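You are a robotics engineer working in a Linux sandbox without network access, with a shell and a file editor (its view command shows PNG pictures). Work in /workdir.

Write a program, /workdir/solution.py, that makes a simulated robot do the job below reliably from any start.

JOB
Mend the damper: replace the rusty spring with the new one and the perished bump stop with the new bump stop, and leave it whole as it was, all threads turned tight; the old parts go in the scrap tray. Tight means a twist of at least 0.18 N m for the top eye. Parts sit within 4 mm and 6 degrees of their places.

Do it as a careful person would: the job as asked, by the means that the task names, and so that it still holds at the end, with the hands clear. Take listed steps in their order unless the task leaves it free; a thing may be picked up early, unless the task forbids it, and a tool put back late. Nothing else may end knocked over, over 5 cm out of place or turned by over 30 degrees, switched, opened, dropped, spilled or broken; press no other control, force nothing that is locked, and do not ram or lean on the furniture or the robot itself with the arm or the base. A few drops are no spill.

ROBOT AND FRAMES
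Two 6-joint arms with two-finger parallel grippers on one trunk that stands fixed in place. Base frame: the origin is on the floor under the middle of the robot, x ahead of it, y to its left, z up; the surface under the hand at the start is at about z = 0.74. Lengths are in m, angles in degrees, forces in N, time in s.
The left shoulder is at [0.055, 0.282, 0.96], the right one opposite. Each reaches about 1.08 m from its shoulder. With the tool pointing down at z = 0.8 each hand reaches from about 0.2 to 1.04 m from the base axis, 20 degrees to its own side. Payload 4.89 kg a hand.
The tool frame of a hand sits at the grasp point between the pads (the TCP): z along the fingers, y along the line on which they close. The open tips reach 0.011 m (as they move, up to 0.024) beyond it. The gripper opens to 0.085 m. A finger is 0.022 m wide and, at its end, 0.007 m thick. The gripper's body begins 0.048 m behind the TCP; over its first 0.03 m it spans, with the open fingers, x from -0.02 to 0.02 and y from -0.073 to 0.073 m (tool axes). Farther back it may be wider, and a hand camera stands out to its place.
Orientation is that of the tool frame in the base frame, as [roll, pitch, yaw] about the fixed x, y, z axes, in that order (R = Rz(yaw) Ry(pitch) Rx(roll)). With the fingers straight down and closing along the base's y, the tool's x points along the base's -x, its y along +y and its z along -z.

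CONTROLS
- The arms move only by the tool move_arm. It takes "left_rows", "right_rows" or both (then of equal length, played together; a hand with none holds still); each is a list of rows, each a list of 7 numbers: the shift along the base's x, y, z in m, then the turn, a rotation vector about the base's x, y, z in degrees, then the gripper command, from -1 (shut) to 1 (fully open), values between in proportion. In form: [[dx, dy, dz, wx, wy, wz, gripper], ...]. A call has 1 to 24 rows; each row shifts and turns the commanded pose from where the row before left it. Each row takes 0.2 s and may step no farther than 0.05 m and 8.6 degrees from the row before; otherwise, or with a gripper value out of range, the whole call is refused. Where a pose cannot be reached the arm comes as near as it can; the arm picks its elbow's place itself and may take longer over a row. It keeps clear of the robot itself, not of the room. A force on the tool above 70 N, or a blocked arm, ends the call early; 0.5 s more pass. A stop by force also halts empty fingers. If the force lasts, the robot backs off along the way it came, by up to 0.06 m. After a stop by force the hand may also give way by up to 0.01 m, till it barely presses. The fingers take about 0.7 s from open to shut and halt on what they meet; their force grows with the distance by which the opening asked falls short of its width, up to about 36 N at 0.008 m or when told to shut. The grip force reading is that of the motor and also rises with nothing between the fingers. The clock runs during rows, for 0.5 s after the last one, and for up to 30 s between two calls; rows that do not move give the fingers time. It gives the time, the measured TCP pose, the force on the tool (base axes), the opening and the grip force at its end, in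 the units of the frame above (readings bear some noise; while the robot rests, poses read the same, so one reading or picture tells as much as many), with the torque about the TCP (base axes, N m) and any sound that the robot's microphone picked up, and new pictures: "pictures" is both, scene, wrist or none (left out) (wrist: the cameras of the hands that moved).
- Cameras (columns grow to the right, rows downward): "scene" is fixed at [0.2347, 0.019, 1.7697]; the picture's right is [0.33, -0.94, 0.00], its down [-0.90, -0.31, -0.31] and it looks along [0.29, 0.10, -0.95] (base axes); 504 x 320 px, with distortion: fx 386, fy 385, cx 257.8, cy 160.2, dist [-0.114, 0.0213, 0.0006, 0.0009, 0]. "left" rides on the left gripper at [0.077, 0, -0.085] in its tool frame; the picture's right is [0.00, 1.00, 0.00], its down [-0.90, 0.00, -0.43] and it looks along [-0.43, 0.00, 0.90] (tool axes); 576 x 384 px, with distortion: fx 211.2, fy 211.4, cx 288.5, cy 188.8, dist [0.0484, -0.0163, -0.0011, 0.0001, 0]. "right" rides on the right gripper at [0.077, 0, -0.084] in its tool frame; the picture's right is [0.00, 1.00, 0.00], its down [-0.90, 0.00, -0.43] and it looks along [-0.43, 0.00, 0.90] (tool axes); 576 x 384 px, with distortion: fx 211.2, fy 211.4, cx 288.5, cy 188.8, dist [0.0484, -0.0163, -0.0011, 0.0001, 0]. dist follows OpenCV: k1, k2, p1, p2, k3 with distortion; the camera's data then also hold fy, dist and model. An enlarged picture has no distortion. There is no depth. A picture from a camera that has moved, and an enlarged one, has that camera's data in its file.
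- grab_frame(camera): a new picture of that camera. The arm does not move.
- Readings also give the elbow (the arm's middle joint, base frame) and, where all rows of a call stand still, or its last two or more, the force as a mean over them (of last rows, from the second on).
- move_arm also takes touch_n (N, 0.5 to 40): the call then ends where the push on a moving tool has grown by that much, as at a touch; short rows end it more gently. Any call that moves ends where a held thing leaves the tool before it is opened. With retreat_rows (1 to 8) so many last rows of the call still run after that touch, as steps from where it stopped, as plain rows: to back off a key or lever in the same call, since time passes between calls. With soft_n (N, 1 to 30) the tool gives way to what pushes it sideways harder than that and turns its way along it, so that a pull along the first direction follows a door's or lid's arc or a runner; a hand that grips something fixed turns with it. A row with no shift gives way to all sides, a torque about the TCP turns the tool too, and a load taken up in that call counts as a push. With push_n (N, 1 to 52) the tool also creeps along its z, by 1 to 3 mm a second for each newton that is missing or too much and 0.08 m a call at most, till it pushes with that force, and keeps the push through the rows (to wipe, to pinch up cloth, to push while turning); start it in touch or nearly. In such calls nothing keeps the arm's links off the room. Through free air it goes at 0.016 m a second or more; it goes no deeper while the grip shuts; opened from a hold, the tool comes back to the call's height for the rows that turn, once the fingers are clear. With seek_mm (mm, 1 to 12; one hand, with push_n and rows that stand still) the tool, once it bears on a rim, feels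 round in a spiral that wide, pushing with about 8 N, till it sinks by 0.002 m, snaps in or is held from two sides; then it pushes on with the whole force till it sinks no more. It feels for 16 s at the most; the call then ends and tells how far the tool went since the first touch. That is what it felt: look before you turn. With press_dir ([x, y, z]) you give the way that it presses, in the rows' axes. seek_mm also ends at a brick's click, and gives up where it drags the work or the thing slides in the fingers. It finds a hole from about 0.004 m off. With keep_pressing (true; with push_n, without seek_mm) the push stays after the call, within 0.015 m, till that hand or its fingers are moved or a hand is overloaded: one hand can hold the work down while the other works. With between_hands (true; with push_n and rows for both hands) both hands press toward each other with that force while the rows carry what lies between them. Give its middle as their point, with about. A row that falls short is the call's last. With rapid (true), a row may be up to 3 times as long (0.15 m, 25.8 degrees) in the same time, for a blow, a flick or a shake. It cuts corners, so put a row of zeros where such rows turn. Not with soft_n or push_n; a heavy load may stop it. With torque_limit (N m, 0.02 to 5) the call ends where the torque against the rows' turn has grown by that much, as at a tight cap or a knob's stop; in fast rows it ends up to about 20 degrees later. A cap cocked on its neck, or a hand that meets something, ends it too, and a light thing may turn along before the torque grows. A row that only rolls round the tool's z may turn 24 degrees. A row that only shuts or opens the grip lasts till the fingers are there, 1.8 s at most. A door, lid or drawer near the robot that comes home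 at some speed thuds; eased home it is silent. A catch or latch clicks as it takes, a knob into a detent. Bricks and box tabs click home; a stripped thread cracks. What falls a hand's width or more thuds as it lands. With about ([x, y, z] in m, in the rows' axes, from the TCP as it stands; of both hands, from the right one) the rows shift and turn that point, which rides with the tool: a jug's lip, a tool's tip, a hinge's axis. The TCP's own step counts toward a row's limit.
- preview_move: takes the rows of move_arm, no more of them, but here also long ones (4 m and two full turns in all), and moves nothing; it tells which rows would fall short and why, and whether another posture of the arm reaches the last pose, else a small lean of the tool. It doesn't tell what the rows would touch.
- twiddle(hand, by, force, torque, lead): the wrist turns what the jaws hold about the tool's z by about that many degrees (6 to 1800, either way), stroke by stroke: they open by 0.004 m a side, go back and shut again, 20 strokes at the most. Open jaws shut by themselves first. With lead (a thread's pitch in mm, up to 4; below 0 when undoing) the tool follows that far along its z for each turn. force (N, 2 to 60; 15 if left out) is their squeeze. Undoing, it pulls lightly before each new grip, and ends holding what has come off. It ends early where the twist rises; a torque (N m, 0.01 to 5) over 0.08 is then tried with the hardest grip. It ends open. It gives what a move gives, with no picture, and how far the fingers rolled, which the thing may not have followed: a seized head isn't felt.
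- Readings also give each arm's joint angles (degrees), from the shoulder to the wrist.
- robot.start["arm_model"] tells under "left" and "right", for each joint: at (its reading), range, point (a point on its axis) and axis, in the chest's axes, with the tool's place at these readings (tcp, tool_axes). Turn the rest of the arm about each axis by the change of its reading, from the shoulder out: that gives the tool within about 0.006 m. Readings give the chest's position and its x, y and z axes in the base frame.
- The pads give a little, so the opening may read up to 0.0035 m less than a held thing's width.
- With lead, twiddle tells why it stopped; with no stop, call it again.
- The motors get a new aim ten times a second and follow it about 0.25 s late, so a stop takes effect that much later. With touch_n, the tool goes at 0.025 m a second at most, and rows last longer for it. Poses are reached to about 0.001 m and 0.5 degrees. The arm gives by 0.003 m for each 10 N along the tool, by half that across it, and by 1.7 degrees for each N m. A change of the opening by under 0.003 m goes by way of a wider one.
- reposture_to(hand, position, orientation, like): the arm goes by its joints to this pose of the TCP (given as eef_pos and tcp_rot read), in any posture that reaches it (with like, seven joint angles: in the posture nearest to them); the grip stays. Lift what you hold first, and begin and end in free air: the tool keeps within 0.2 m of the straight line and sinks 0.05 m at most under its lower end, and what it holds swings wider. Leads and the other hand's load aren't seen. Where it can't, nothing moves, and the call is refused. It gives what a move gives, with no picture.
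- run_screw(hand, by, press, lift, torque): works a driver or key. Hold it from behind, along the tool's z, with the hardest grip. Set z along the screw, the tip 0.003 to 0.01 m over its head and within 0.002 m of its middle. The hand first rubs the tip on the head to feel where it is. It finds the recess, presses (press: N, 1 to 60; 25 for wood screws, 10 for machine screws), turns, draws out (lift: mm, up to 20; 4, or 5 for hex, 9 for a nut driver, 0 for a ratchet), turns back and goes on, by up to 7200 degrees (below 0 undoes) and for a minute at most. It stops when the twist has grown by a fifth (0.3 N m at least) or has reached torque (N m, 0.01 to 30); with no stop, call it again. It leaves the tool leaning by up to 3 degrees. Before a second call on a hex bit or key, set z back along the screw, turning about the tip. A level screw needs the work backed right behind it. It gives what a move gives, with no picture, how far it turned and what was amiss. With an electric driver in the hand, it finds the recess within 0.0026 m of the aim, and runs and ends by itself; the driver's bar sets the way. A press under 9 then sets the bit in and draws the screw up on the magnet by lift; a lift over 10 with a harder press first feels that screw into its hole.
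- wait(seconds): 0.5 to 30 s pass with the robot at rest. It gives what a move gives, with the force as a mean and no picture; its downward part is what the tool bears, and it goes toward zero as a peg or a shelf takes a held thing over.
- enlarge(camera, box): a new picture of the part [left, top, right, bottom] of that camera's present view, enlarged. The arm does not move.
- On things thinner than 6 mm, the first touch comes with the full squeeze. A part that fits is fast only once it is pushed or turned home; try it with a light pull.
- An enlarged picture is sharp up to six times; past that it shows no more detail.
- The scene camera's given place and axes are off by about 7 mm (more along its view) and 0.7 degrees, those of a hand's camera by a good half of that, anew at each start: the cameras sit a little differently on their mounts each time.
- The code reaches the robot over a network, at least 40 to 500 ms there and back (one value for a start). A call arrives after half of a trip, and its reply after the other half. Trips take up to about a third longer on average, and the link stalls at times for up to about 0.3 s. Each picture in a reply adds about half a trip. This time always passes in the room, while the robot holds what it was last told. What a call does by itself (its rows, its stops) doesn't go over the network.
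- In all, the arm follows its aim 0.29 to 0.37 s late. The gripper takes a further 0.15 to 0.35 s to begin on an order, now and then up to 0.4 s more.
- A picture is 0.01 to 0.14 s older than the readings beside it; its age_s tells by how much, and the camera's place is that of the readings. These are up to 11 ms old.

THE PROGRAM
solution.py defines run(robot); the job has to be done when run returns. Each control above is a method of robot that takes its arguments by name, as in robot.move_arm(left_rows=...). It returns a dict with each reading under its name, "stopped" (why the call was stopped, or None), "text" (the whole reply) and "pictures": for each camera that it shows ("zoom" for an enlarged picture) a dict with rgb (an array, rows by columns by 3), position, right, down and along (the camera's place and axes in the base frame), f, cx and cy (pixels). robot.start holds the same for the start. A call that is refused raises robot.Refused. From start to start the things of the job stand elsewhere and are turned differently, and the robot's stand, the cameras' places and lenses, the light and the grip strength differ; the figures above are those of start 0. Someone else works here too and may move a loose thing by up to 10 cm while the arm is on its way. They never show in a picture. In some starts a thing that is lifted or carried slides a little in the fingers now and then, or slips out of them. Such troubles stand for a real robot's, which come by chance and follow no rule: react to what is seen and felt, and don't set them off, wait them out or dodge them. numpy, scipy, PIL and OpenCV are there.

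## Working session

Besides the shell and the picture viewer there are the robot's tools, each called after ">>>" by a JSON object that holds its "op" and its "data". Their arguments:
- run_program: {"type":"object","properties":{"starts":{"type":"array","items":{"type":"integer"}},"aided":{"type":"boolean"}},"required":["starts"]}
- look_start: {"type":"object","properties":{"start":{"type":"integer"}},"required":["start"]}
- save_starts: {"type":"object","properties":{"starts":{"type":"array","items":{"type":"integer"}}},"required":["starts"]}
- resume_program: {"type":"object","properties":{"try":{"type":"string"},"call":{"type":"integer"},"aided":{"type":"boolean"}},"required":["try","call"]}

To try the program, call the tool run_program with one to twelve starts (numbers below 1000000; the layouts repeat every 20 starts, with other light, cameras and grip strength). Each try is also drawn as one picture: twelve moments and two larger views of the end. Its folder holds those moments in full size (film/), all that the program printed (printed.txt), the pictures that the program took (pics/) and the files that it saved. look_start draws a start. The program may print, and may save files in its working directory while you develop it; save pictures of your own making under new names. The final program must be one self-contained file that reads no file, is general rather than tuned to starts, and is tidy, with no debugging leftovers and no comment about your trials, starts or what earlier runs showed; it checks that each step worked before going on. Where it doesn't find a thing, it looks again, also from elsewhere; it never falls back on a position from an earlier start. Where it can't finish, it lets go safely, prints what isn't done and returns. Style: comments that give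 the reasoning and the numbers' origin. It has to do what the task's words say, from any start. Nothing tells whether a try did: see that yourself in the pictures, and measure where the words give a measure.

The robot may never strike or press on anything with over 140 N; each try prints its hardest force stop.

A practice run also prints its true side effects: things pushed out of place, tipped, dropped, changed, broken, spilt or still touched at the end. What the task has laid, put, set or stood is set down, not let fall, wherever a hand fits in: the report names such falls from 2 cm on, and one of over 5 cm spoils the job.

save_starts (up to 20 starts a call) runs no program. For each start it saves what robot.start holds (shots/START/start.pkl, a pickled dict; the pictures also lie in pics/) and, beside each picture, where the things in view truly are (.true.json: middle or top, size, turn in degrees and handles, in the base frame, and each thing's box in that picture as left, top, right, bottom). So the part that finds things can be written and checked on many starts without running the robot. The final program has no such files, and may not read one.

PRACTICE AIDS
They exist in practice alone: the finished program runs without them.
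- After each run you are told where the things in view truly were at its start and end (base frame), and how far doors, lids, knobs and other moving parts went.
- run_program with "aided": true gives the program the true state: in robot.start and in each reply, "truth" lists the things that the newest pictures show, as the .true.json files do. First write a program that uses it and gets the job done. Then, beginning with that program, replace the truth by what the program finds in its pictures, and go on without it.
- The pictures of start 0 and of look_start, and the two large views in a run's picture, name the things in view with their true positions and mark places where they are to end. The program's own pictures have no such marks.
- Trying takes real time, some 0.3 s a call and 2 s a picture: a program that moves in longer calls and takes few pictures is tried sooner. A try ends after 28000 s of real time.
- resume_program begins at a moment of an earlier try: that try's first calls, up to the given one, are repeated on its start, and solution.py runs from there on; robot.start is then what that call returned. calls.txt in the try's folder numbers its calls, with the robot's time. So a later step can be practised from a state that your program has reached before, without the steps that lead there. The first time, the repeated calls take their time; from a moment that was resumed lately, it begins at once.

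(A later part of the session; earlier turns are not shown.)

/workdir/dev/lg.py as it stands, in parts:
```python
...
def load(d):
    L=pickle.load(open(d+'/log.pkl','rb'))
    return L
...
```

View /workdir/pics/v5.png

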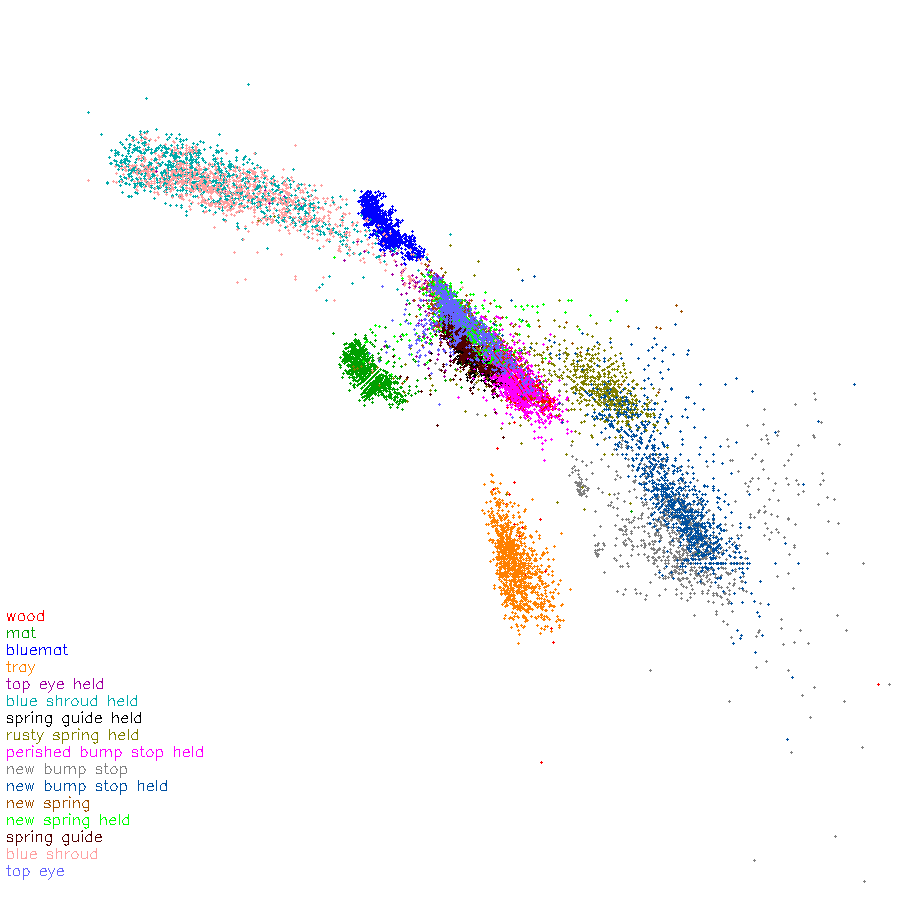

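```bash
cd /workdir && cat dev/summ1.py; python dev/summ1.py runs/01[345]* | cut -c1-200; grep inhand runs/015_start14/out.txt
```

```text
import sys,re,numpy as np,os
for d in sys.argv[1:]:
    f=d+'/out.txt' if os.path.exists(d+'/out.txt') else d+'/printed.txt'
    print('==',d);ref={};L=[]
    for l in open(f):
        if 'MOVED' in l or 'STOP' in l or ('>>' in l and 'torque grew' not in l and 'sank and bears' not in l):print(l.rstrip()[:230])
        if 'loosen' in l:L.append(float(l.split()[1]))
        m=re.match(r'  inhand (.*) (\w+) ([\d.]+) \[(.*)\] tilt (\S+) w (\S+) z (\S+)',l)
        if m:
            v=np.array(m[4].split(),float)
            if m[2]=='gripped':ref[m[1]]=v
            elif np.abs(v-ref[m[1]]).max()>1.7 or (m[1]!='rusty spring' and int(m[5])>1):print('   SLIDE',m[1],m[2],m[3],(v-ref[m[1]]).round(1),'tilt',m[5],m[6],m[7]);ref[m[1]]=v
    print('   loosen',L)
== runs/013_start1
   SLIDE perished bump stop low 264.3 [ 1.9 -0.3  0.2] tilt 1 0.0214 0.7913
  >> 366.8 the right tool went since the first touch: [-0.0017, -0.0014, -0.0001]
  MOVED at blue shroud blue shroud [0.454, -0.164, 0.779] [0.508, -0.199, 0.779] -82.0 0
   loosen [-0.34, -0.27, -0.2, -0.22, -0.12, -0.08]
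== runs/013_start2
  MOVED at new bump stop new bump stop [0.473, -0.261, 0.75] [0.531, -0.259, 0.75] -13.0 0
  >> 332.5 the right tool went since the first touch: [-0.0006, -0.0023, -0.0001]
   loosen [-0.32, -0.24, -0.23, -0.18, -0.14, -0.05]
== runs/013_start4
   loosen [-0.32, -0.27, -0.23, -0.15, -0.11, -0.06]
== runs/013_start5
  >> 371.9 the right tool went since the first touch: [0.0008, -0.0025, -0.0002]
   loosen [-0.31, -0.29, -0.2, -0.22, -0.16, -0.11]
== runs/014_start0
  MOVED near new bump stop new bump stop [0.585, -0.142, 0.75] [0.592, -0.166, 0.75] -4.0 2
  MOVED near zoom new bump stop new bump stop [0.592, -0.166, 0.75] [0.595, -0.179, 0.75] -4.0 0
  MOVED high new bump stop new bump stop [0.595, -0.179, 0.75] [0.601, -0.201, 0.75] -6.0 0
  >> 357.3 the right tool went since the first touch: [0.0, -0.0006, -0.0006]
   loosen [-0.25, -0.28, -0.23, -0.16, -0.1, -0.09]
== runs/014_start10
   SLIDE perished bump stop lifted 254.9 [ 1.  -0.4  6.7] tilt 0 0.0202 0.986
   SLIDE perished bump stop low 259.1 [-0.3  0.8  2.9] tilt 1 0.0202 0.7899
   SLIDE new bump stop over 291.1 [-0.3 -0.2 -2.4] tilt 0 0.0205 0.9746
   loosen [-0.34, -0.28, -0.23, -0.18, -0.16, -0.11]
== runs/014_start11
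   SLIDE new bump stop lifted 271.7 [ 0.1 -0.5  0.8] tilt 3 0.0222 0.8075
   SLIDE new bump stop over 277.1 [-0.4 -0.3  0.3] tilt 3 0.0222 0.9738
   SLIDE new bump stop put 288.1 [ 0.3  0.2 -1. ] tilt 4 0.0222 0.9068
  >> 336.5 the right tool went since the first touch: [0.0001, -0.0014, -0.0005]
   loosen [-0.32, -0.25, -0.22, -0.15, -0.12, -0.11]
== runs/014_start3
   loosen [-0.3, -0.27, -0.21, -0.16, -0.14, -0.09]
== runs/014_start6
  >> 394.0 the right tool went since the first touch: [0.0015, -0.0029, -0.0004]
   SLIDE new spring put 395.3 [ 2.5 -0.9 -0.1] tilt 0 0.034 0.9124
   loosen [-0.35, -0.27, -0.26, -0.15, -0.12, -0.06]
== runs/014_start7
  >> 338.8 the right tool went since the first touch: [-0.0021, -0.0002, -0.0007]
  MOVED near top eye top eye [0.714, -0.146, 0.761] [0.656, -0.125, 0.763] -178.0 31
  MOVED near zoom top eye top eye [0.656, -0.125, 0.763] [0.64, -0.119, 0.754] -137.0 81
  MOVED high top eye top eye [0.64, -0.119, 0.754] [0.637, -0.124, 0.753] 160.0 86
   SLIDE top eye lifted 422.2 [-0.1  0.1 -0.2] tilt 86 0.018 0.816
   SLIDE top eye over 430.8 [ 0.4 -0.3  0.2] tilt 86 0.018 0.9822
   SLIDE top eye put 434.5 [-0.1  0.6  0.4] tilt 86 0.018 0.9706
  >> 442.1 heard: thud
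   loosen [-0.35, -0.3, -0.22, -0.2, -0.06, -0.07]
== runs/014_start8
   loosen [-0.33, -0.25, -0.22, -0.17, -0.12, -0.09]
== runs/014_start9
  >> 246.7 left hand out of reach, approached as far as the arm can: row 11 (row 11: joint 6 at its end (1 is at the shoulder); short by 0.003 m and 3.0 degrees)
   loosen [-0.34, -0.26, -0.2, -0.13, -0.09, -0.09]
== runs/015_start12
  MOVED held new bump stop gripped rusty spring [0.658, 0.107, 0.761] [0.657, 0.067, 0.761] 73.0 90
  MOVED held new bump stop gripped perished bump stop [0.738, 0.058, 0.754] [0.741, 0.048, 0.754] -77.0 0
  MOVED held new bump stop gripped scrap tray [0.674, 0.087, 0.755] [0.677, 0.079, 0.755] -114.0 0
   SLIDE new bump stop lifted 276.2 [-0.8  0.1 42.1] tilt 0 0.0267 0.8101
   SLIDE new bump stop over 281.6 [-139.3   21.8  165.2] tilt 0 0.0267 0.9757
   loosen [-0.29, -0.22, -0.26, -0.18, -0.11, -0.05]
== runs/015_start13
   SLIDE new spring put 373.4 [-2.9 -0.4 -0.3] tilt 1 0.0346 0.912
  >> 420.0 the right tool went since the first touch: [0.0, 0.0007, -0.0002]
   loosen [-0.32, -0.25, -0.24, -0.17, -0.14, -0.06]
== runs/015_start14
   SLIDE rusty spring lifted 220.6 [19.2 -0.3 16.9] tilt 0 0.0356 1.057
   SLIDE rusty spring turned 227.7 [-4.3  0.1  4.4] tilt 83 0.0356 0.9024
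   SLIDE perished bump stop low 257.0 [-1.5  0.3  1.1] tilt 36 0.0203 0.7989
  >> 367.8 the right tool went since the first touch: [-0.0007, -0.0021, -0.0004]
   loosen [-0.31, -0.28, -0.24, -0.21, -0.16, -0.09]
== runs/015_start15
  >> 210.2 left hand out of reach, approached as far as the arm can: row 10 (row 10: joint 6 at its end (1 is at the shoulder); short by 0.004 m and 4.0 degrees)
  >> 217.0 left hand out of reach, approached as far as the arm can: row 1 (row 1: joint 6 at its end (1 is at the shoulder); short by 0.001 m and 5.0 degrees)
  MOVED laid scrap tray [0.538, 0.245, 0.755] [0.54, 0.249, 0.755] -111.0 0
  >> 223.9 stops so far: 1, the hardest at 70 N | stopped in row 7 (left hand): the force on the tool passed its limit at 70 N (the readings are from after the stop); the commanded pose is now the mea
STOP stopped in row 7 (left hand): the force on the tool passed its limit at 70 N (the readings are from after the stop); the commanded pose is now the measured one [None]
   loosen [-0.31, -0.23, -0.22, -0.17, -0.12, -0.05]
== runs/015_start16
   SLIDE rusty spring lifted 234.5 [16.8  0.2 17. ] tilt 0 0.0358 1.054
   SLIDE rusty spring turned 242.5 [-2.7  0.6  1.7] tilt 86 0.0358 0.8987
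  >> 339.7 the right tool went since the first touch: [0.0, 0.0003, -0.0002]
  MOVED near spring guide spring guide [0.535, -0.105, 0.748] [0.457, -0.13, 0.748] -87.0 0
  MOVED near spring guide blue shroud [0.455, -0.065, 0.779] [0.456, -0.06, 0.779] -86.0 0
  >> 412.1 stops so far: 1, the hardest at 71 N | stopped in row 1 (right hand): the force on the tool passed its limit at 71 N (the readings are from after the stop); the commanded pose is now the me
STOP stopped in row 1 (right hand): the force on the tool passed its limit at 71 N (the readings are from after the stop); the commanded pose is now the measured one [None]
  MOVED after stop blue shroud [0.456, -0.06, 0.779] [0.455, -0.052, 0.779] -85.0 0
   loosen [-0.35, -0.26, -0.19, -0.19, -0.11, -0.06]
== runs/015_start17
   SLIDE perished bump stop low 315.4 [-0.8 -0.6  1.2] tilt 5 0.0215 0.7915
  >> 462.3 the right tool went since the first touch: [-0.0011, -0.0011, -0.0011]
  MOVED near blue shroud blue shroud [0.455, -0.235, 0.779] [0.416, -0.276, 0.779] -84.0 0
   loosen [-0.36, -0.3, -0.19, -0.2, -0.14, -0.12]
== runs/015_start18
  >> 214.7 left hand out of reach, approached as far as the arm can: row 11 (row 11: joint 6 at its end (1 is at the shoulder); short by 0.004 m and 3.0 degrees)
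  >> 222.6 left hand out of reach, approached as far as the arm can: row 1 (row 1: joint 6 at its end (1 is at the shoulder); short by 0.001 m and 3.0 degrees)
  >> 229.5 stops so far: 1, the hardest at 70 N | stopped in row 6 (left hand): the force on the tool passed its limit at 70 N (the readings are from after the stop); the commanded pose is now the mea
STOP stopped in row 6 (left hand): the force on the tool passed its limit at 70 N (the readings are from after the stop); the commanded pose is now the measured one [None]
  MOVED after stop rusty spring [0.569, 0.205, 0.761] [0.568, 0.213, 0.761] 98.0 90
  MOVED after stop scrap tray [0.586, 0.187, 0.755] [0.587, 0.196, 0.755] -107.0 0
   loosen [-0.31, -0.29, -0.23, -0.17, -0.14, -0.08]
== runs/015_start19
  >> 371.5 the right tool went since the first touch: [-0.0002, 0.0, -0.0001]
   loosen [-0.26, -0.27, -0.22, -0.14, -0.11, -0.06]
== runs/015_start27
   loosen [-0.3, -0.28, -0.25, -0.22, -0.14, -0.09]
== runs/015_start29
  >> 227.4 left hand out of reach, approached as far as the arm can: row 2 (row 2: joint 6 at its end (1 is at the shoulder); short by 0.025 m and 1.0 degrees)
  >> 234.4 stops so far: 1, the hardest at 70 N | stopped in row 5 (left hand): the force on the tool passed its limit at 70 N (the readings are from after the stop); the commanded pose is now the mea
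STOP stopped in row 5 (left hand): the force on the tool passed its limit at 70 N (the readings are from after the stop); the commanded pose is now the measured one [None]
   loosen [-0.33, -0.26, -0.21, -0.17, -0.12, -0.09]
== runs/015_start30
  >> 415.4 the right tool went since the first touch: [-0.0027, -0.0024, -0.0005]
  MOVED at top eye top eye [0.525, -0.176, 0.761] [0.52, -0.097, 0.761] -172.0 0
   loosen [-0.34, -0.31, -0.26, -0.19, -0.11, -0.1]
  inhand top eye gripped 146.1 [-0.5 -0.6 14.4] tilt 0 w 0.0178 z 0.9754
  inhand top eye lifted 147.7 [ 0.2  0.3 14.3] tilt 0 w 0.0178 z 1.0023
  inhand top eye low 153.1 [-0.3  0.6 14.4] tilt 0 w 0.0178 z 0.7934
  inhand blue shroud gripped 168.8 [ 0.2  0.4 26.1] tilt 1 w 0.0444 z 0.9191
  inhand blue shroud lifted 172.0 [-0.1  0.5 25.8] tilt 1 w 0.0444 z 1.0248
  inhand blue shroud low 175.8 [ 1.1 -0.1 27. ] tilt 0 w 0.0439 z 0.821
  inhand spring guide gripped 190.5 [-0.5  0.3 23.3] tilt 0 w 0.036 z 0.9443
  inhand spring guide lifted 192.4 [-0.2 -0.  23.8] tilt 0 w 0.036 z 0.9898
  inhand spring guide low 196.2 [-0.9 -0.1 23.7] tilt 0 w 0.036 z 0.7877
  inhand rusty spring gripped 216.4 [23.9 -0.  29.1] tilt 0 w 0.0356 z 0.8985
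  inhand rusty spring lifted 220.6 [43.1 -0.3 46. ] tilt 0 w 0.0356 z 1.057
  inhand rusty spring turned 227.7 [38.8 -0.2 50.4] tilt 83 w 0.0356 z 0.9024
  inhand rusty spring low 230.2 [38.3 -0.4 51. ] tilt 83 w 0.0356 z 0.7841
  inhand perished bump stop gripped 248.9 [-0.3 -0.1 17.8] tilt 0 w 0.0222 z 0.9028
  inhand perished bump stop lifted 252.7 [ 0.1  0.1 17.8] tilt 0 w 0.0222 z 0.9848
  inhand perished bump stop low 257.0 [-1.8  0.2 18.9] tilt 36 w 0.0203 z 0.7989
  inhand new bump stop gripped 280.4 [ 0.5 -0.1 17.4] tilt 1 w 0.0212 z 0.7684
  inhand new bump stop lifted 281.8 [ 0.6 -0.3 17.7] tilt 1 w 0.0212 z 0.8057
  inhand new bump stop over 290.6 [ 1.  -0.  17.5] tilt 1 w 0.0212 z 0.9735
  inhand new bump stop put 307.8 [ 0.7  0.4 17.6] tilt 1 w 0.0209 z 0.9026
  inhand new spring gripped 324.9 [ 0.3  0.4 51.4] tilt 0 w 0.0343 z 0.8504
  inhand new spring lifted 326.3 [-0.4 -0.3 51.5] tilt 0 w 0.0343 z 0.8905
  inhand new spring over 335.3 [-0.1 -0.4 51.6] tilt 0 w 0.0343 z 1.0576
  inhand new spring put 369.1 [ 0.1  0.2 51.5] tilt 1 w 0.034 z 0.9125
  inhand spring guide gripped 383.9 [-0.1 -0.4 23.3] tilt 1 w 0.0358 z 0.7723
  inhand spring guide lifted 385.6 [-0.1 -0.6 23.5] tilt 1 w 0.0358 z 0.8125
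  inhand spring guide over 391.3 [ 0.7  0.2 23.9] tilt 1 w 0.0358 z 0.9749
  inhand spring guide put 401.9 [-0.1 -0.1 23. ] tilt 0 w 0.0356 z 0.944
  inhand blue shroud gripped 416.7 [ 0.4  0.2 26.7] tilt 0 w 0.044 z 0.8057
  inhand blue shroud lifted 418.3 [ 0.3 -0.2 26.8] tilt 0 w 0.044 z 0.8458
  inhand blue shroud over 423.9 [-0.3  0.4 27.4] tilt 0 w 0.0433 z 1.0144
  inhand blue shroud put 435.8 [-0.1  0.  26.9] tilt 0 w 0.0433 z 0.9199
  inhand top eye gripped 449.9 [ 0.4  0.2 15. ] tilt 0 w 0.0181 z 0.776
  inhand top eye lifted 451.4 [ 0.4 -0.2 14.9] tilt 0 w 0.0181 z 0.8159
  inhand top eye over 460.1 [-0.5 -0.5 15.5] tilt 0 w 0.0181 z 0.9835
  inhand top eye put 464.1 [-0.6  0.4 15. ] tilt 0 w 0.0181 z 0.973
```

View /workdir/pics/v6.png

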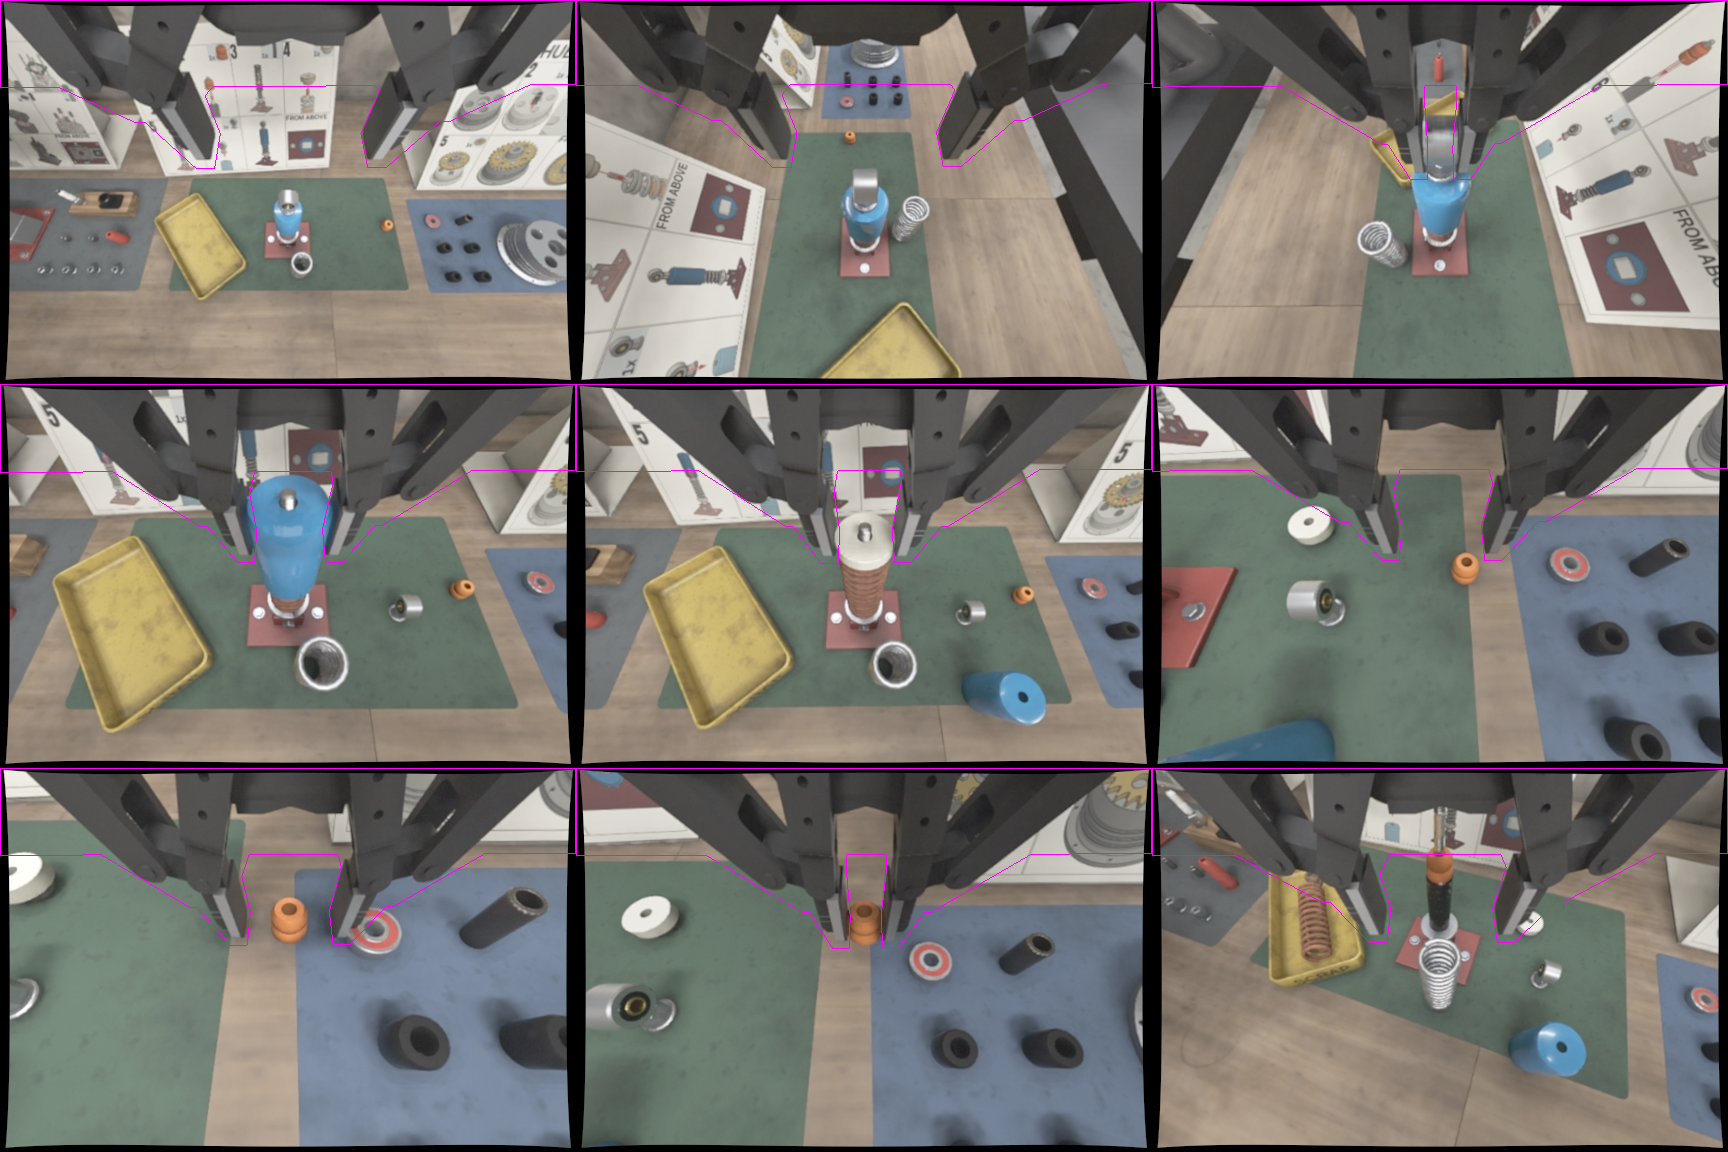

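```bash
cd /workdir && cat > dev/ik.py <<'E'
import pickle,numpy as np
from scipy.spatial.transform import Rotation as Rot
S=pickle.load(open('shots/0/start.pkl','rb'))
M=S['arm_model']['right'];CH=np.array(S['chest position'])
def down(yaw=0,tilt=0): return (Rot.from_euler('z',yaw,degrees=True)*Rot.from_euler('y',-tilt,degrees=True)).as_matrix()@np.diag([-1.,1,-1])
if __name__=='__main__': print(M)
E
python dev/ik.py
```

```text
{'at': [25.17, 2.85, 0.0, 86.23, 89.12, 90.0, 25.16], 'range': [[-170.0, 170.0], [-95.0, 112.0], [0.0, 0.0], [2.0, 164.0], [-66.0, 273.0], [-170.0, 170.0], [-175.0, 175.0]], 'point': [[0.06, -0.42, 0.0], [0.0013, -0.2951, 0.0], [0.0013, -0.2951, 0.0], [0.0761, -0.4047, 0.4245], [0.4309, -0.238, 0.4308], [0.3769, -0.1231, 0.4308], [0.4674, -0.0805, 0.3309]], 'axis': [[0.0, 0.0, 1.0], [-0.4252, 0.9051, 0.0], [0.0, 0.0, 0.0], [-0.4252, 0.9051, 0.0], [0.4252, -0.9051, 0.0], [-0.9051, -0.4252, -0.0007], [0.0006, 0.0002, -1.0]], 'slides': [False, False, False, False, False, False, False], 'tcp': [0.4675, -0.0805, 0.1888], 'tool_axes': [[-1.0, 0.0, -0.0006], [0.0, 1.0, 0.0002], [0.0006, 0.0002, -1.0]]}
```

```bash
cd /workdir && cat >> dev/ik.py <<'E'
AT=np.array(M['at']);RG=np.array(M['range']);PT=np.array(M['point']);AX=np.array(M['axis'])
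def fk(q):
    R=np.eye(3);t=np.zeros(3);P=[];A=[]
    for i in range(7):
        P.append(R@PT[i]+t+CH);A.append(R@AX[i])
        if i==2:continue
        Ri=Rot.from_rotvec(AX[i]/np.linalg.norm(AX[i])*(q[i]-AT[i]),degrees=True).as_matrix()
        t=t+R@(PT[i]-Ri@PT[i]);R=R@Ri
    return R@np.array(M['tcp'])+t+CH,R@np.array(M['tool_axes']).T,np.array(P),np.array(A)
def ik(q,p,R):
    q=q.copy()
    for k in range(30):
        p0,R0,P,A=fk(q);e=np.r_[p-p0,Rot.from_matrix(R@R0.T).as_rotvec()*.3]
        if np.abs(e).max()<1e-4:break
        J=np.r_[np.cross(A,p0-P).T,A.T*.3];q+=np.clip(np.degrees(np.linalg.solve(J.T@J+1e-5*np.eye(7),J.T@e)),-15,15)
    return q,np.abs(e).max()
def path(W):
    q=AT.copy();p,_,_,_=fk(q);a=np.r_[p,0,0];Q=[];err=0
    for w in W:
        w=np.array(w,float)
        for s in np.linspace(0,1,15)[1:]:
            b=a+(w-a)*s;q,e=ik(q,b[:3],down(b[3],b[4]));Q.append(q);err=max(err,e)
        a=w
    Q=np.array(Q);mg=np.minimum(Q-RG[:,0],RG[:,1]-Q).min(0)
    return Q[-1].round(),mg.round(),round(err,4),fk(q)[2][3:].round(2).tolist()
if __name__=='__main__':
    for D in([.555,-.115],[.555,.085],[.655,-.115],[.655,.085]):
        for h,t in((150,-65),(180,-65),(-110,-65),(120,-65)):
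            print(D,h,t,*path([[*D,1.06,h,0],[*D,1.06,h,t],[*D,.885,h,t]]))
    for T in([.44,.3],[.72,.3],[.75,0.05],[.4,0]):
        for h in(-25,38):print('lay',T,h,*path([[.6,0,1.06,150,0],[.6,0,1.06,150,-65],[*T,1.06,150,-65],[*T,1.0,h,25],[*T,.762,h,25]]))
    for T in([.42,-.3],[.55,-.25],[.7,-.3],[.4,-.05]):
        for h in(120,150,180,-110):print('stand',T,h,*path([[*T,1.,h,30],[*T,.77,h,-60]]))
E
python dev/ik.py | tail -n +2
```

```text
[0.555, -0.115] 150 -65 [  39.   39.    0.  118.  196.  148. -133.] [131.  73.   0.  45.  77.  22.  42.] 0.0001 [[0.27, -0.25, 1.29], [0.38, -0.15, 0.93], [0.3, -0.05, 0.93], [0.44, -0.05, 0.95]]
[0.555, -0.115] 180 -65 [  29.   40.    0.  130.  232.  116. -167.] [141.  72.   0.  33.  41.  54.   8.] 0.0001 [[0.3, -0.28, 1.29], [0.36, -0.25, 0.9], [0.29, -0.14, 0.9], [0.43, -0.12, 0.95]]
[0.555, -0.115] -110 -65 [ -5.  32.   0. 134. 195.  29. 123.] [145.  80.   0.  30.  78.  80.  47.] 0.0001 [[0.29, -0.43, 1.32], [0.38, -0.44, 0.94], [0.39, -0.31, 0.94], [0.51, -0.24, 0.95]]
[0.555, -0.115] 120 -65 [ 40.  36.   0. 101. 116. 153. -68.] [130.  76.   0.  63. 156.  17.  73.] 0.0001 [[0.25, -0.26, 1.31], [0.45, -0.08, 1.02], [0.37, 0.01, 1.02], [0.49, -0.0, 0.95]]
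[0.555, 0.085] 150 -65 [  52.   47.    0.   90.  153.  154. -108.] [118.  65.   0.  64. 120.  16.  60.] 0.0 [[0.24, -0.17, 1.25], [0.41, 0.04, 0.96], [0.31, 0.12, 0.96], [0.44, 0.15, 0.95]]
[0.555, 0.085] 180 -65 [  48.   47.    0.  104.  206.  132. -155.] [122.  65.   0.  60.  67.  38.  20.] 0.0 [[0.26, -0.18, 1.25], [0.39, -0.04, 0.91], [0.3, 0.04, 0.91], [0.43, 0.08, 0.95]]
[0.555, 0.085] -110 -65 [ 20.  43.   0. 115. 212.  46. 154.] [135.  69.   0.  49.  61.  80.  21.] 0.0 [[0.33, -0.31, 1.27], [0.47, -0.26, 0.91], [0.43, -0.14, 0.91], [0.51, -0.04, 0.95]]
[0.555, 0.085] 120 -65 [ 51.  54.   0.  59.  76. 148. -47.] [119.  58.   0.  44. 122.  22.  90.] 0.0001 [[0.27, -0.15, 1.21], [0.49, 0.13, 1.05], [0.4, 0.21, 1.05], [0.49, 0.2, 0.95]]
[0.655, -0.115] 150 -65 [  32.   45.    0.  106.  196.  143. -141.] [138.  67.   0.  58.  77.  27.  34.] 0.0 [[0.31, -0.25, 1.26], [0.47, -0.15, 0.92], [0.41, -0.04, 0.92], [0.54, -0.05, 0.95]]
[0.655, -0.115] 180 -65 [  23.   43.    0.  118.  224.  111. -170.] [146.  69.   0.  46.  49.  59.   5.] 0.0 [[0.33, -0.3, 1.27], [0.44, -0.25, 0.9], [0.39, -0.13, 0.9], [0.53, -0.12, 0.95]]
[0.655, -0.115] -110 -65 [ -4.  38.   0. 117. 186.  29. 124.] [146.  74.   0.  47.  87.  80.  49.] 0.0 [[0.32, -0.43, 1.29], [0.49, -0.44, 0.94], [0.49, -0.32, 0.94], [0.61, -0.24, 0.95]]
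[0.655, -0.115] 120 -65 [ 34.  43.   0.  89. 123. 155. -80.] [136.  69.   0.  72. 150.  15.  71.] 0.0 [[0.3, -0.25, 1.27], [0.54, -0.09, 1.0], [0.46, 0.02, 1.0], [0.59, -0.0, 0.95]]
[0.655, 0.085] 150 -65 [  46.   55.    0.   78.  160.  152. -120.] [124.  57.   0.  44. 113.  18.  55.] 0.0001 [[0.29, -0.17, 1.21], [0.49, 0.04, 0.94], [0.4, 0.13, 0.94], [0.54, 0.15, 0.95]]
[0.655, 0.085] 180 -65 [  41.   52.    0.   93.  203.  127. -160.] [129.  60.   0.  44.  70.  43.  15.] 0.0 [[0.31, -0.19, 1.22], [0.48, -0.05, 0.9], [0.4, 0.05, 0.9], [0.53, 0.08, 0.95]]
[0.655, 0.085] -110 -65 [ 17.  48.   0. 100. 201.  44. 151.] [140.  64.   0.  44.  72.  80.  24.] 0.0 [[0.36, -0.32, 1.24], [0.56, -0.26, 0.91], [0.52, -0.14, 0.91], [0.61, -0.04, 0.95]]
[0.655, 0.085] 120 -65 [ 46.  63.   0.  45.  77. 151. -56.] [124.  49.   0.  26. 122.  19.  85.] 0.0001 [[0.32, -0.14, 1.16], [0.58, 0.12, 1.04], [0.49, 0.21, 1.04], [0.59, 0.2, 0.95]]
lay [0.44, 0.3] -25 [ 60.  60.   0.  61. 123. 115.  84.] [102.  40.   0.   2. 110.  15.  51.] 0.1922 [[0.24, -0.1, 1.18], [0.41, 0.19, 0.98], [0.3, 0.26, 0.98], [0.39, 0.33, 0.89]]
lay [0.44, 0.3] 38 [ 55.  53.   0.  82. 159.  97.  15.] [102.  45.   0.   7. 114.  15.  51.] 0.165 [[0.25, -0.14, 1.22], [0.41, 0.09, 0.94], [0.31, 0.16, 0.94], [0.39, 0.26, 0.89]]
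lay [0.72, 0.3] -25 [ 45.  79.   0.   4.  94. 113.  68.] [118.  33.   0.  -4. 119.  16.  51.] 0.222 [[0.35, -0.12, 1.04], [0.62, 0.16, 1.09], [0.53, 0.25, 1.09], [0.64, 0.3, 1.02]]
lay [0.72, 0.3] 38 [ 40.  74.   0.  37. 136.  91.   2.] [118.  33.   0.  -4. 119.  16.  51.] 0.1808 [[0.37, -0.15, 1.08], [0.65, 0.08, 0.94], [0.57, 0.18, 0.94], [0.67, 0.26, 0.89]]
lay [0.75, 0.05] -25 [ 31.  58.   0.  68. 140. 110.  53.] [126.  45.   0.  -1. 119.  19.  43.] 0.1479 [[0.37, -0.23, 1.18], [0.64, -0.07, 0.96], [0.57, 0.04, 0.96], [0.7, 0.08, 0.89]]
lay [0.75, 0.05] 38 [ 23.  54.   0.  79. 158.  84. -13.] [126.  48.   0.   6. 115.  19.  43.] 0.1228 [[0.37, -0.28, 1.21], [0.64, -0.17, 0.94], [0.59, -0.05, 0.94], [0.7, 0.01, 0.89]]
lay [0.4, 0] -25 [ 47.  33.   0. 120. 161. 114.  70.] [110.  79.   0.  44. 112.  15.  51.] 0.0001 [[0.21, -0.25, 1.32], [0.33, -0.12, 0.97], [0.24, -0.03, 0.97], [0.35, 0.03, 0.89]]
lay [0.4, 0] 38 [ 36.  33.   0. 132. 190.  89.  -2.] [110.  79.   0.  31.  83.  15.  51.] 0.0001 [[0.24, -0.28, 1.32], [0.32, -0.22, 0.94], [0.25, -0.12, 0.94], [0.35, -0.04, 0.89]]
stand [0.42, -0.3] 120 [ 30.  41.   0. 140. 181. 150. -90.] [140.  71.   0.  21.  92.  20.  34.] 0.0 [[0.3, -0.28, 1.28], [0.29, -0.28, 0.89], [0.23, -0.17, 0.89], [0.36, -0.19, 0.84]]
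stand [0.42, -0.3] 150 [  24.   62.    0.  147.  255.  134. -146.] [146.  50.   0.   9.  18.  36.  13.] 0.0001 [[0.4, -0.26, 1.16], [0.23, -0.34, 0.82], [0.17, -0.22, 0.82], [0.31, -0.24, 0.84]]
stand [0.42, -0.3] 180 [  -6.   83.    0.  155.  298.   85. -183.] [146.  29.   0.   0. -25.  79.  -8.] 0.0 [[0.48, -0.45, 1.01], [0.15, -0.42, 0.8], [0.16, -0.3, 0.8], [0.3, -0.3, 0.84]]
stand [0.42, -0.3] -110 [-42.  28.   0. 155. 150.  36.  52.] [128.  84.   0.   9. 121.  55.  48.] 0.0 [[0.21, -0.55, 1.34], [0.2, -0.54, 0.94], [0.29, -0.44, 0.94], [0.38, -0.42, 0.84]]
stand [0.55, -0.25] 120 [ 27.  45.   0. 120. 169. 150. -95.] [143.  67.   0.  42. 104.  20.  44.] 0.0 [[0.32, -0.28, 1.26], [0.42, -0.23, 0.88], [0.36, -0.11, 0.88], [0.49, -0.14, 0.84]]
stand [0.55, -0.25] 150 [  23.   54.    0.  129.  230.  134. -147.] [146.  58.   0.  31.  43.  36.  19.] 0.0 [[0.37, -0.28, 1.21], [0.35, -0.29, 0.82], [0.3, -0.17, 0.82], [0.44, -0.19, 0.84]]
stand [0.55, -0.25] 180 [   7.   59.    0.  138.  257.   96. -176.] [146.  53.   0.  22.  16.  74.  -2.] 0.0001 [[0.42, -0.37, 1.18], [0.31, -0.38, 0.8], [0.29, -0.26, 0.8], [0.43, -0.25, 0.84]]
stand [0.55, -0.25] -110 [-22.  39.   0. 137. 172.  30.  85.] [146.  73.   0.  27. 101.  56.  46.] 0.0 [[0.31, -0.52, 1.29], [0.34, -0.53, 0.9], [0.39, -0.41, 0.9], [0.51, -0.37, 0.84]]
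stand [0.7, -0.3] 120 [  17.   54.    0.  102.  177.  147. -115.] [147.  58.   0.  60.  96.  23.  41.] 0.0 [[0.39, -0.31, 1.21], [0.54, -0.27, 0.85], [0.51, -0.15, 0.85], [0.64, -0.19, 0.84]]
stand [0.7, -0.3] 150 [  11.   56.    0.  112.  221.  125. -157.] [147.  56.   0.  49.  52.  45.  16.] 0.0 [[0.41, -0.35, 1.2], [0.48, -0.33, 0.81], [0.46, -0.21, 0.81], [0.59, -0.24, 0.84]]
stand [0.7, -0.3] 180 [  -2.   56.    0.  120.  237.   88. -181.] [147.  56.   0.  42.  36.  79.  -6.] 0.0 [[0.41, -0.42, 1.2], [0.44, -0.43, 0.8], [0.44, -0.3, 0.8], [0.58, -0.3, 0.84]]
stand [0.7, -0.3] -110 [-21.  46.   0. 111. 155.  30.  88.] [147.  66.   0.  53. 118.  54.  53.] 0.0 [[0.35, -0.52, 1.26], [0.49, -0.58, 0.89], [0.54, -0.46, 0.89], [0.66, -0.42, 0.84]]
stand [0.4, -0.05] 120 [ 54.  42.   0. 104. 111. 142. -48.] [116.  70.   0.  48. 145.  28.  70.] 0.0 [[0.22, -0.18, 1.28], [0.35, -0.01, 0.95], [0.25, 0.07, 0.95], [0.34, 0.06, 0.84]]
stand [0.4, -0.05] 150 [ 56.  45.   0. 123. 175. 150. -98.] [114.  67.   0.  39.  98.  20.  41.] 0.0 [[0.22, -0.17, 1.26], [0.27, -0.1, 0.88], [0.16, -0.03, 0.88], [0.29, 0.01, 0.84]]
stand [0.4, -0.05] 180 [  51.   55.    0.  132.  234.  132. -149.] [119.  57.   0.  28.  39.  38.  18.] 0.0 [[0.27, -0.15, 1.21], [0.25, -0.18, 0.82], [0.15, -0.1, 0.82], [0.28, -0.05, 0.84]]
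stand [0.4, -0.05] -110 [  8.  57.   0. 145. 241.  40. 137.] [130.  55.   0.  17.  32.  61.  22.] 0.0001 [[0.41, -0.36, 1.19], [0.27, -0.38, 0.83], [0.25, -0.26, 0.83], [0.36, -0.17, 0.84]]
```

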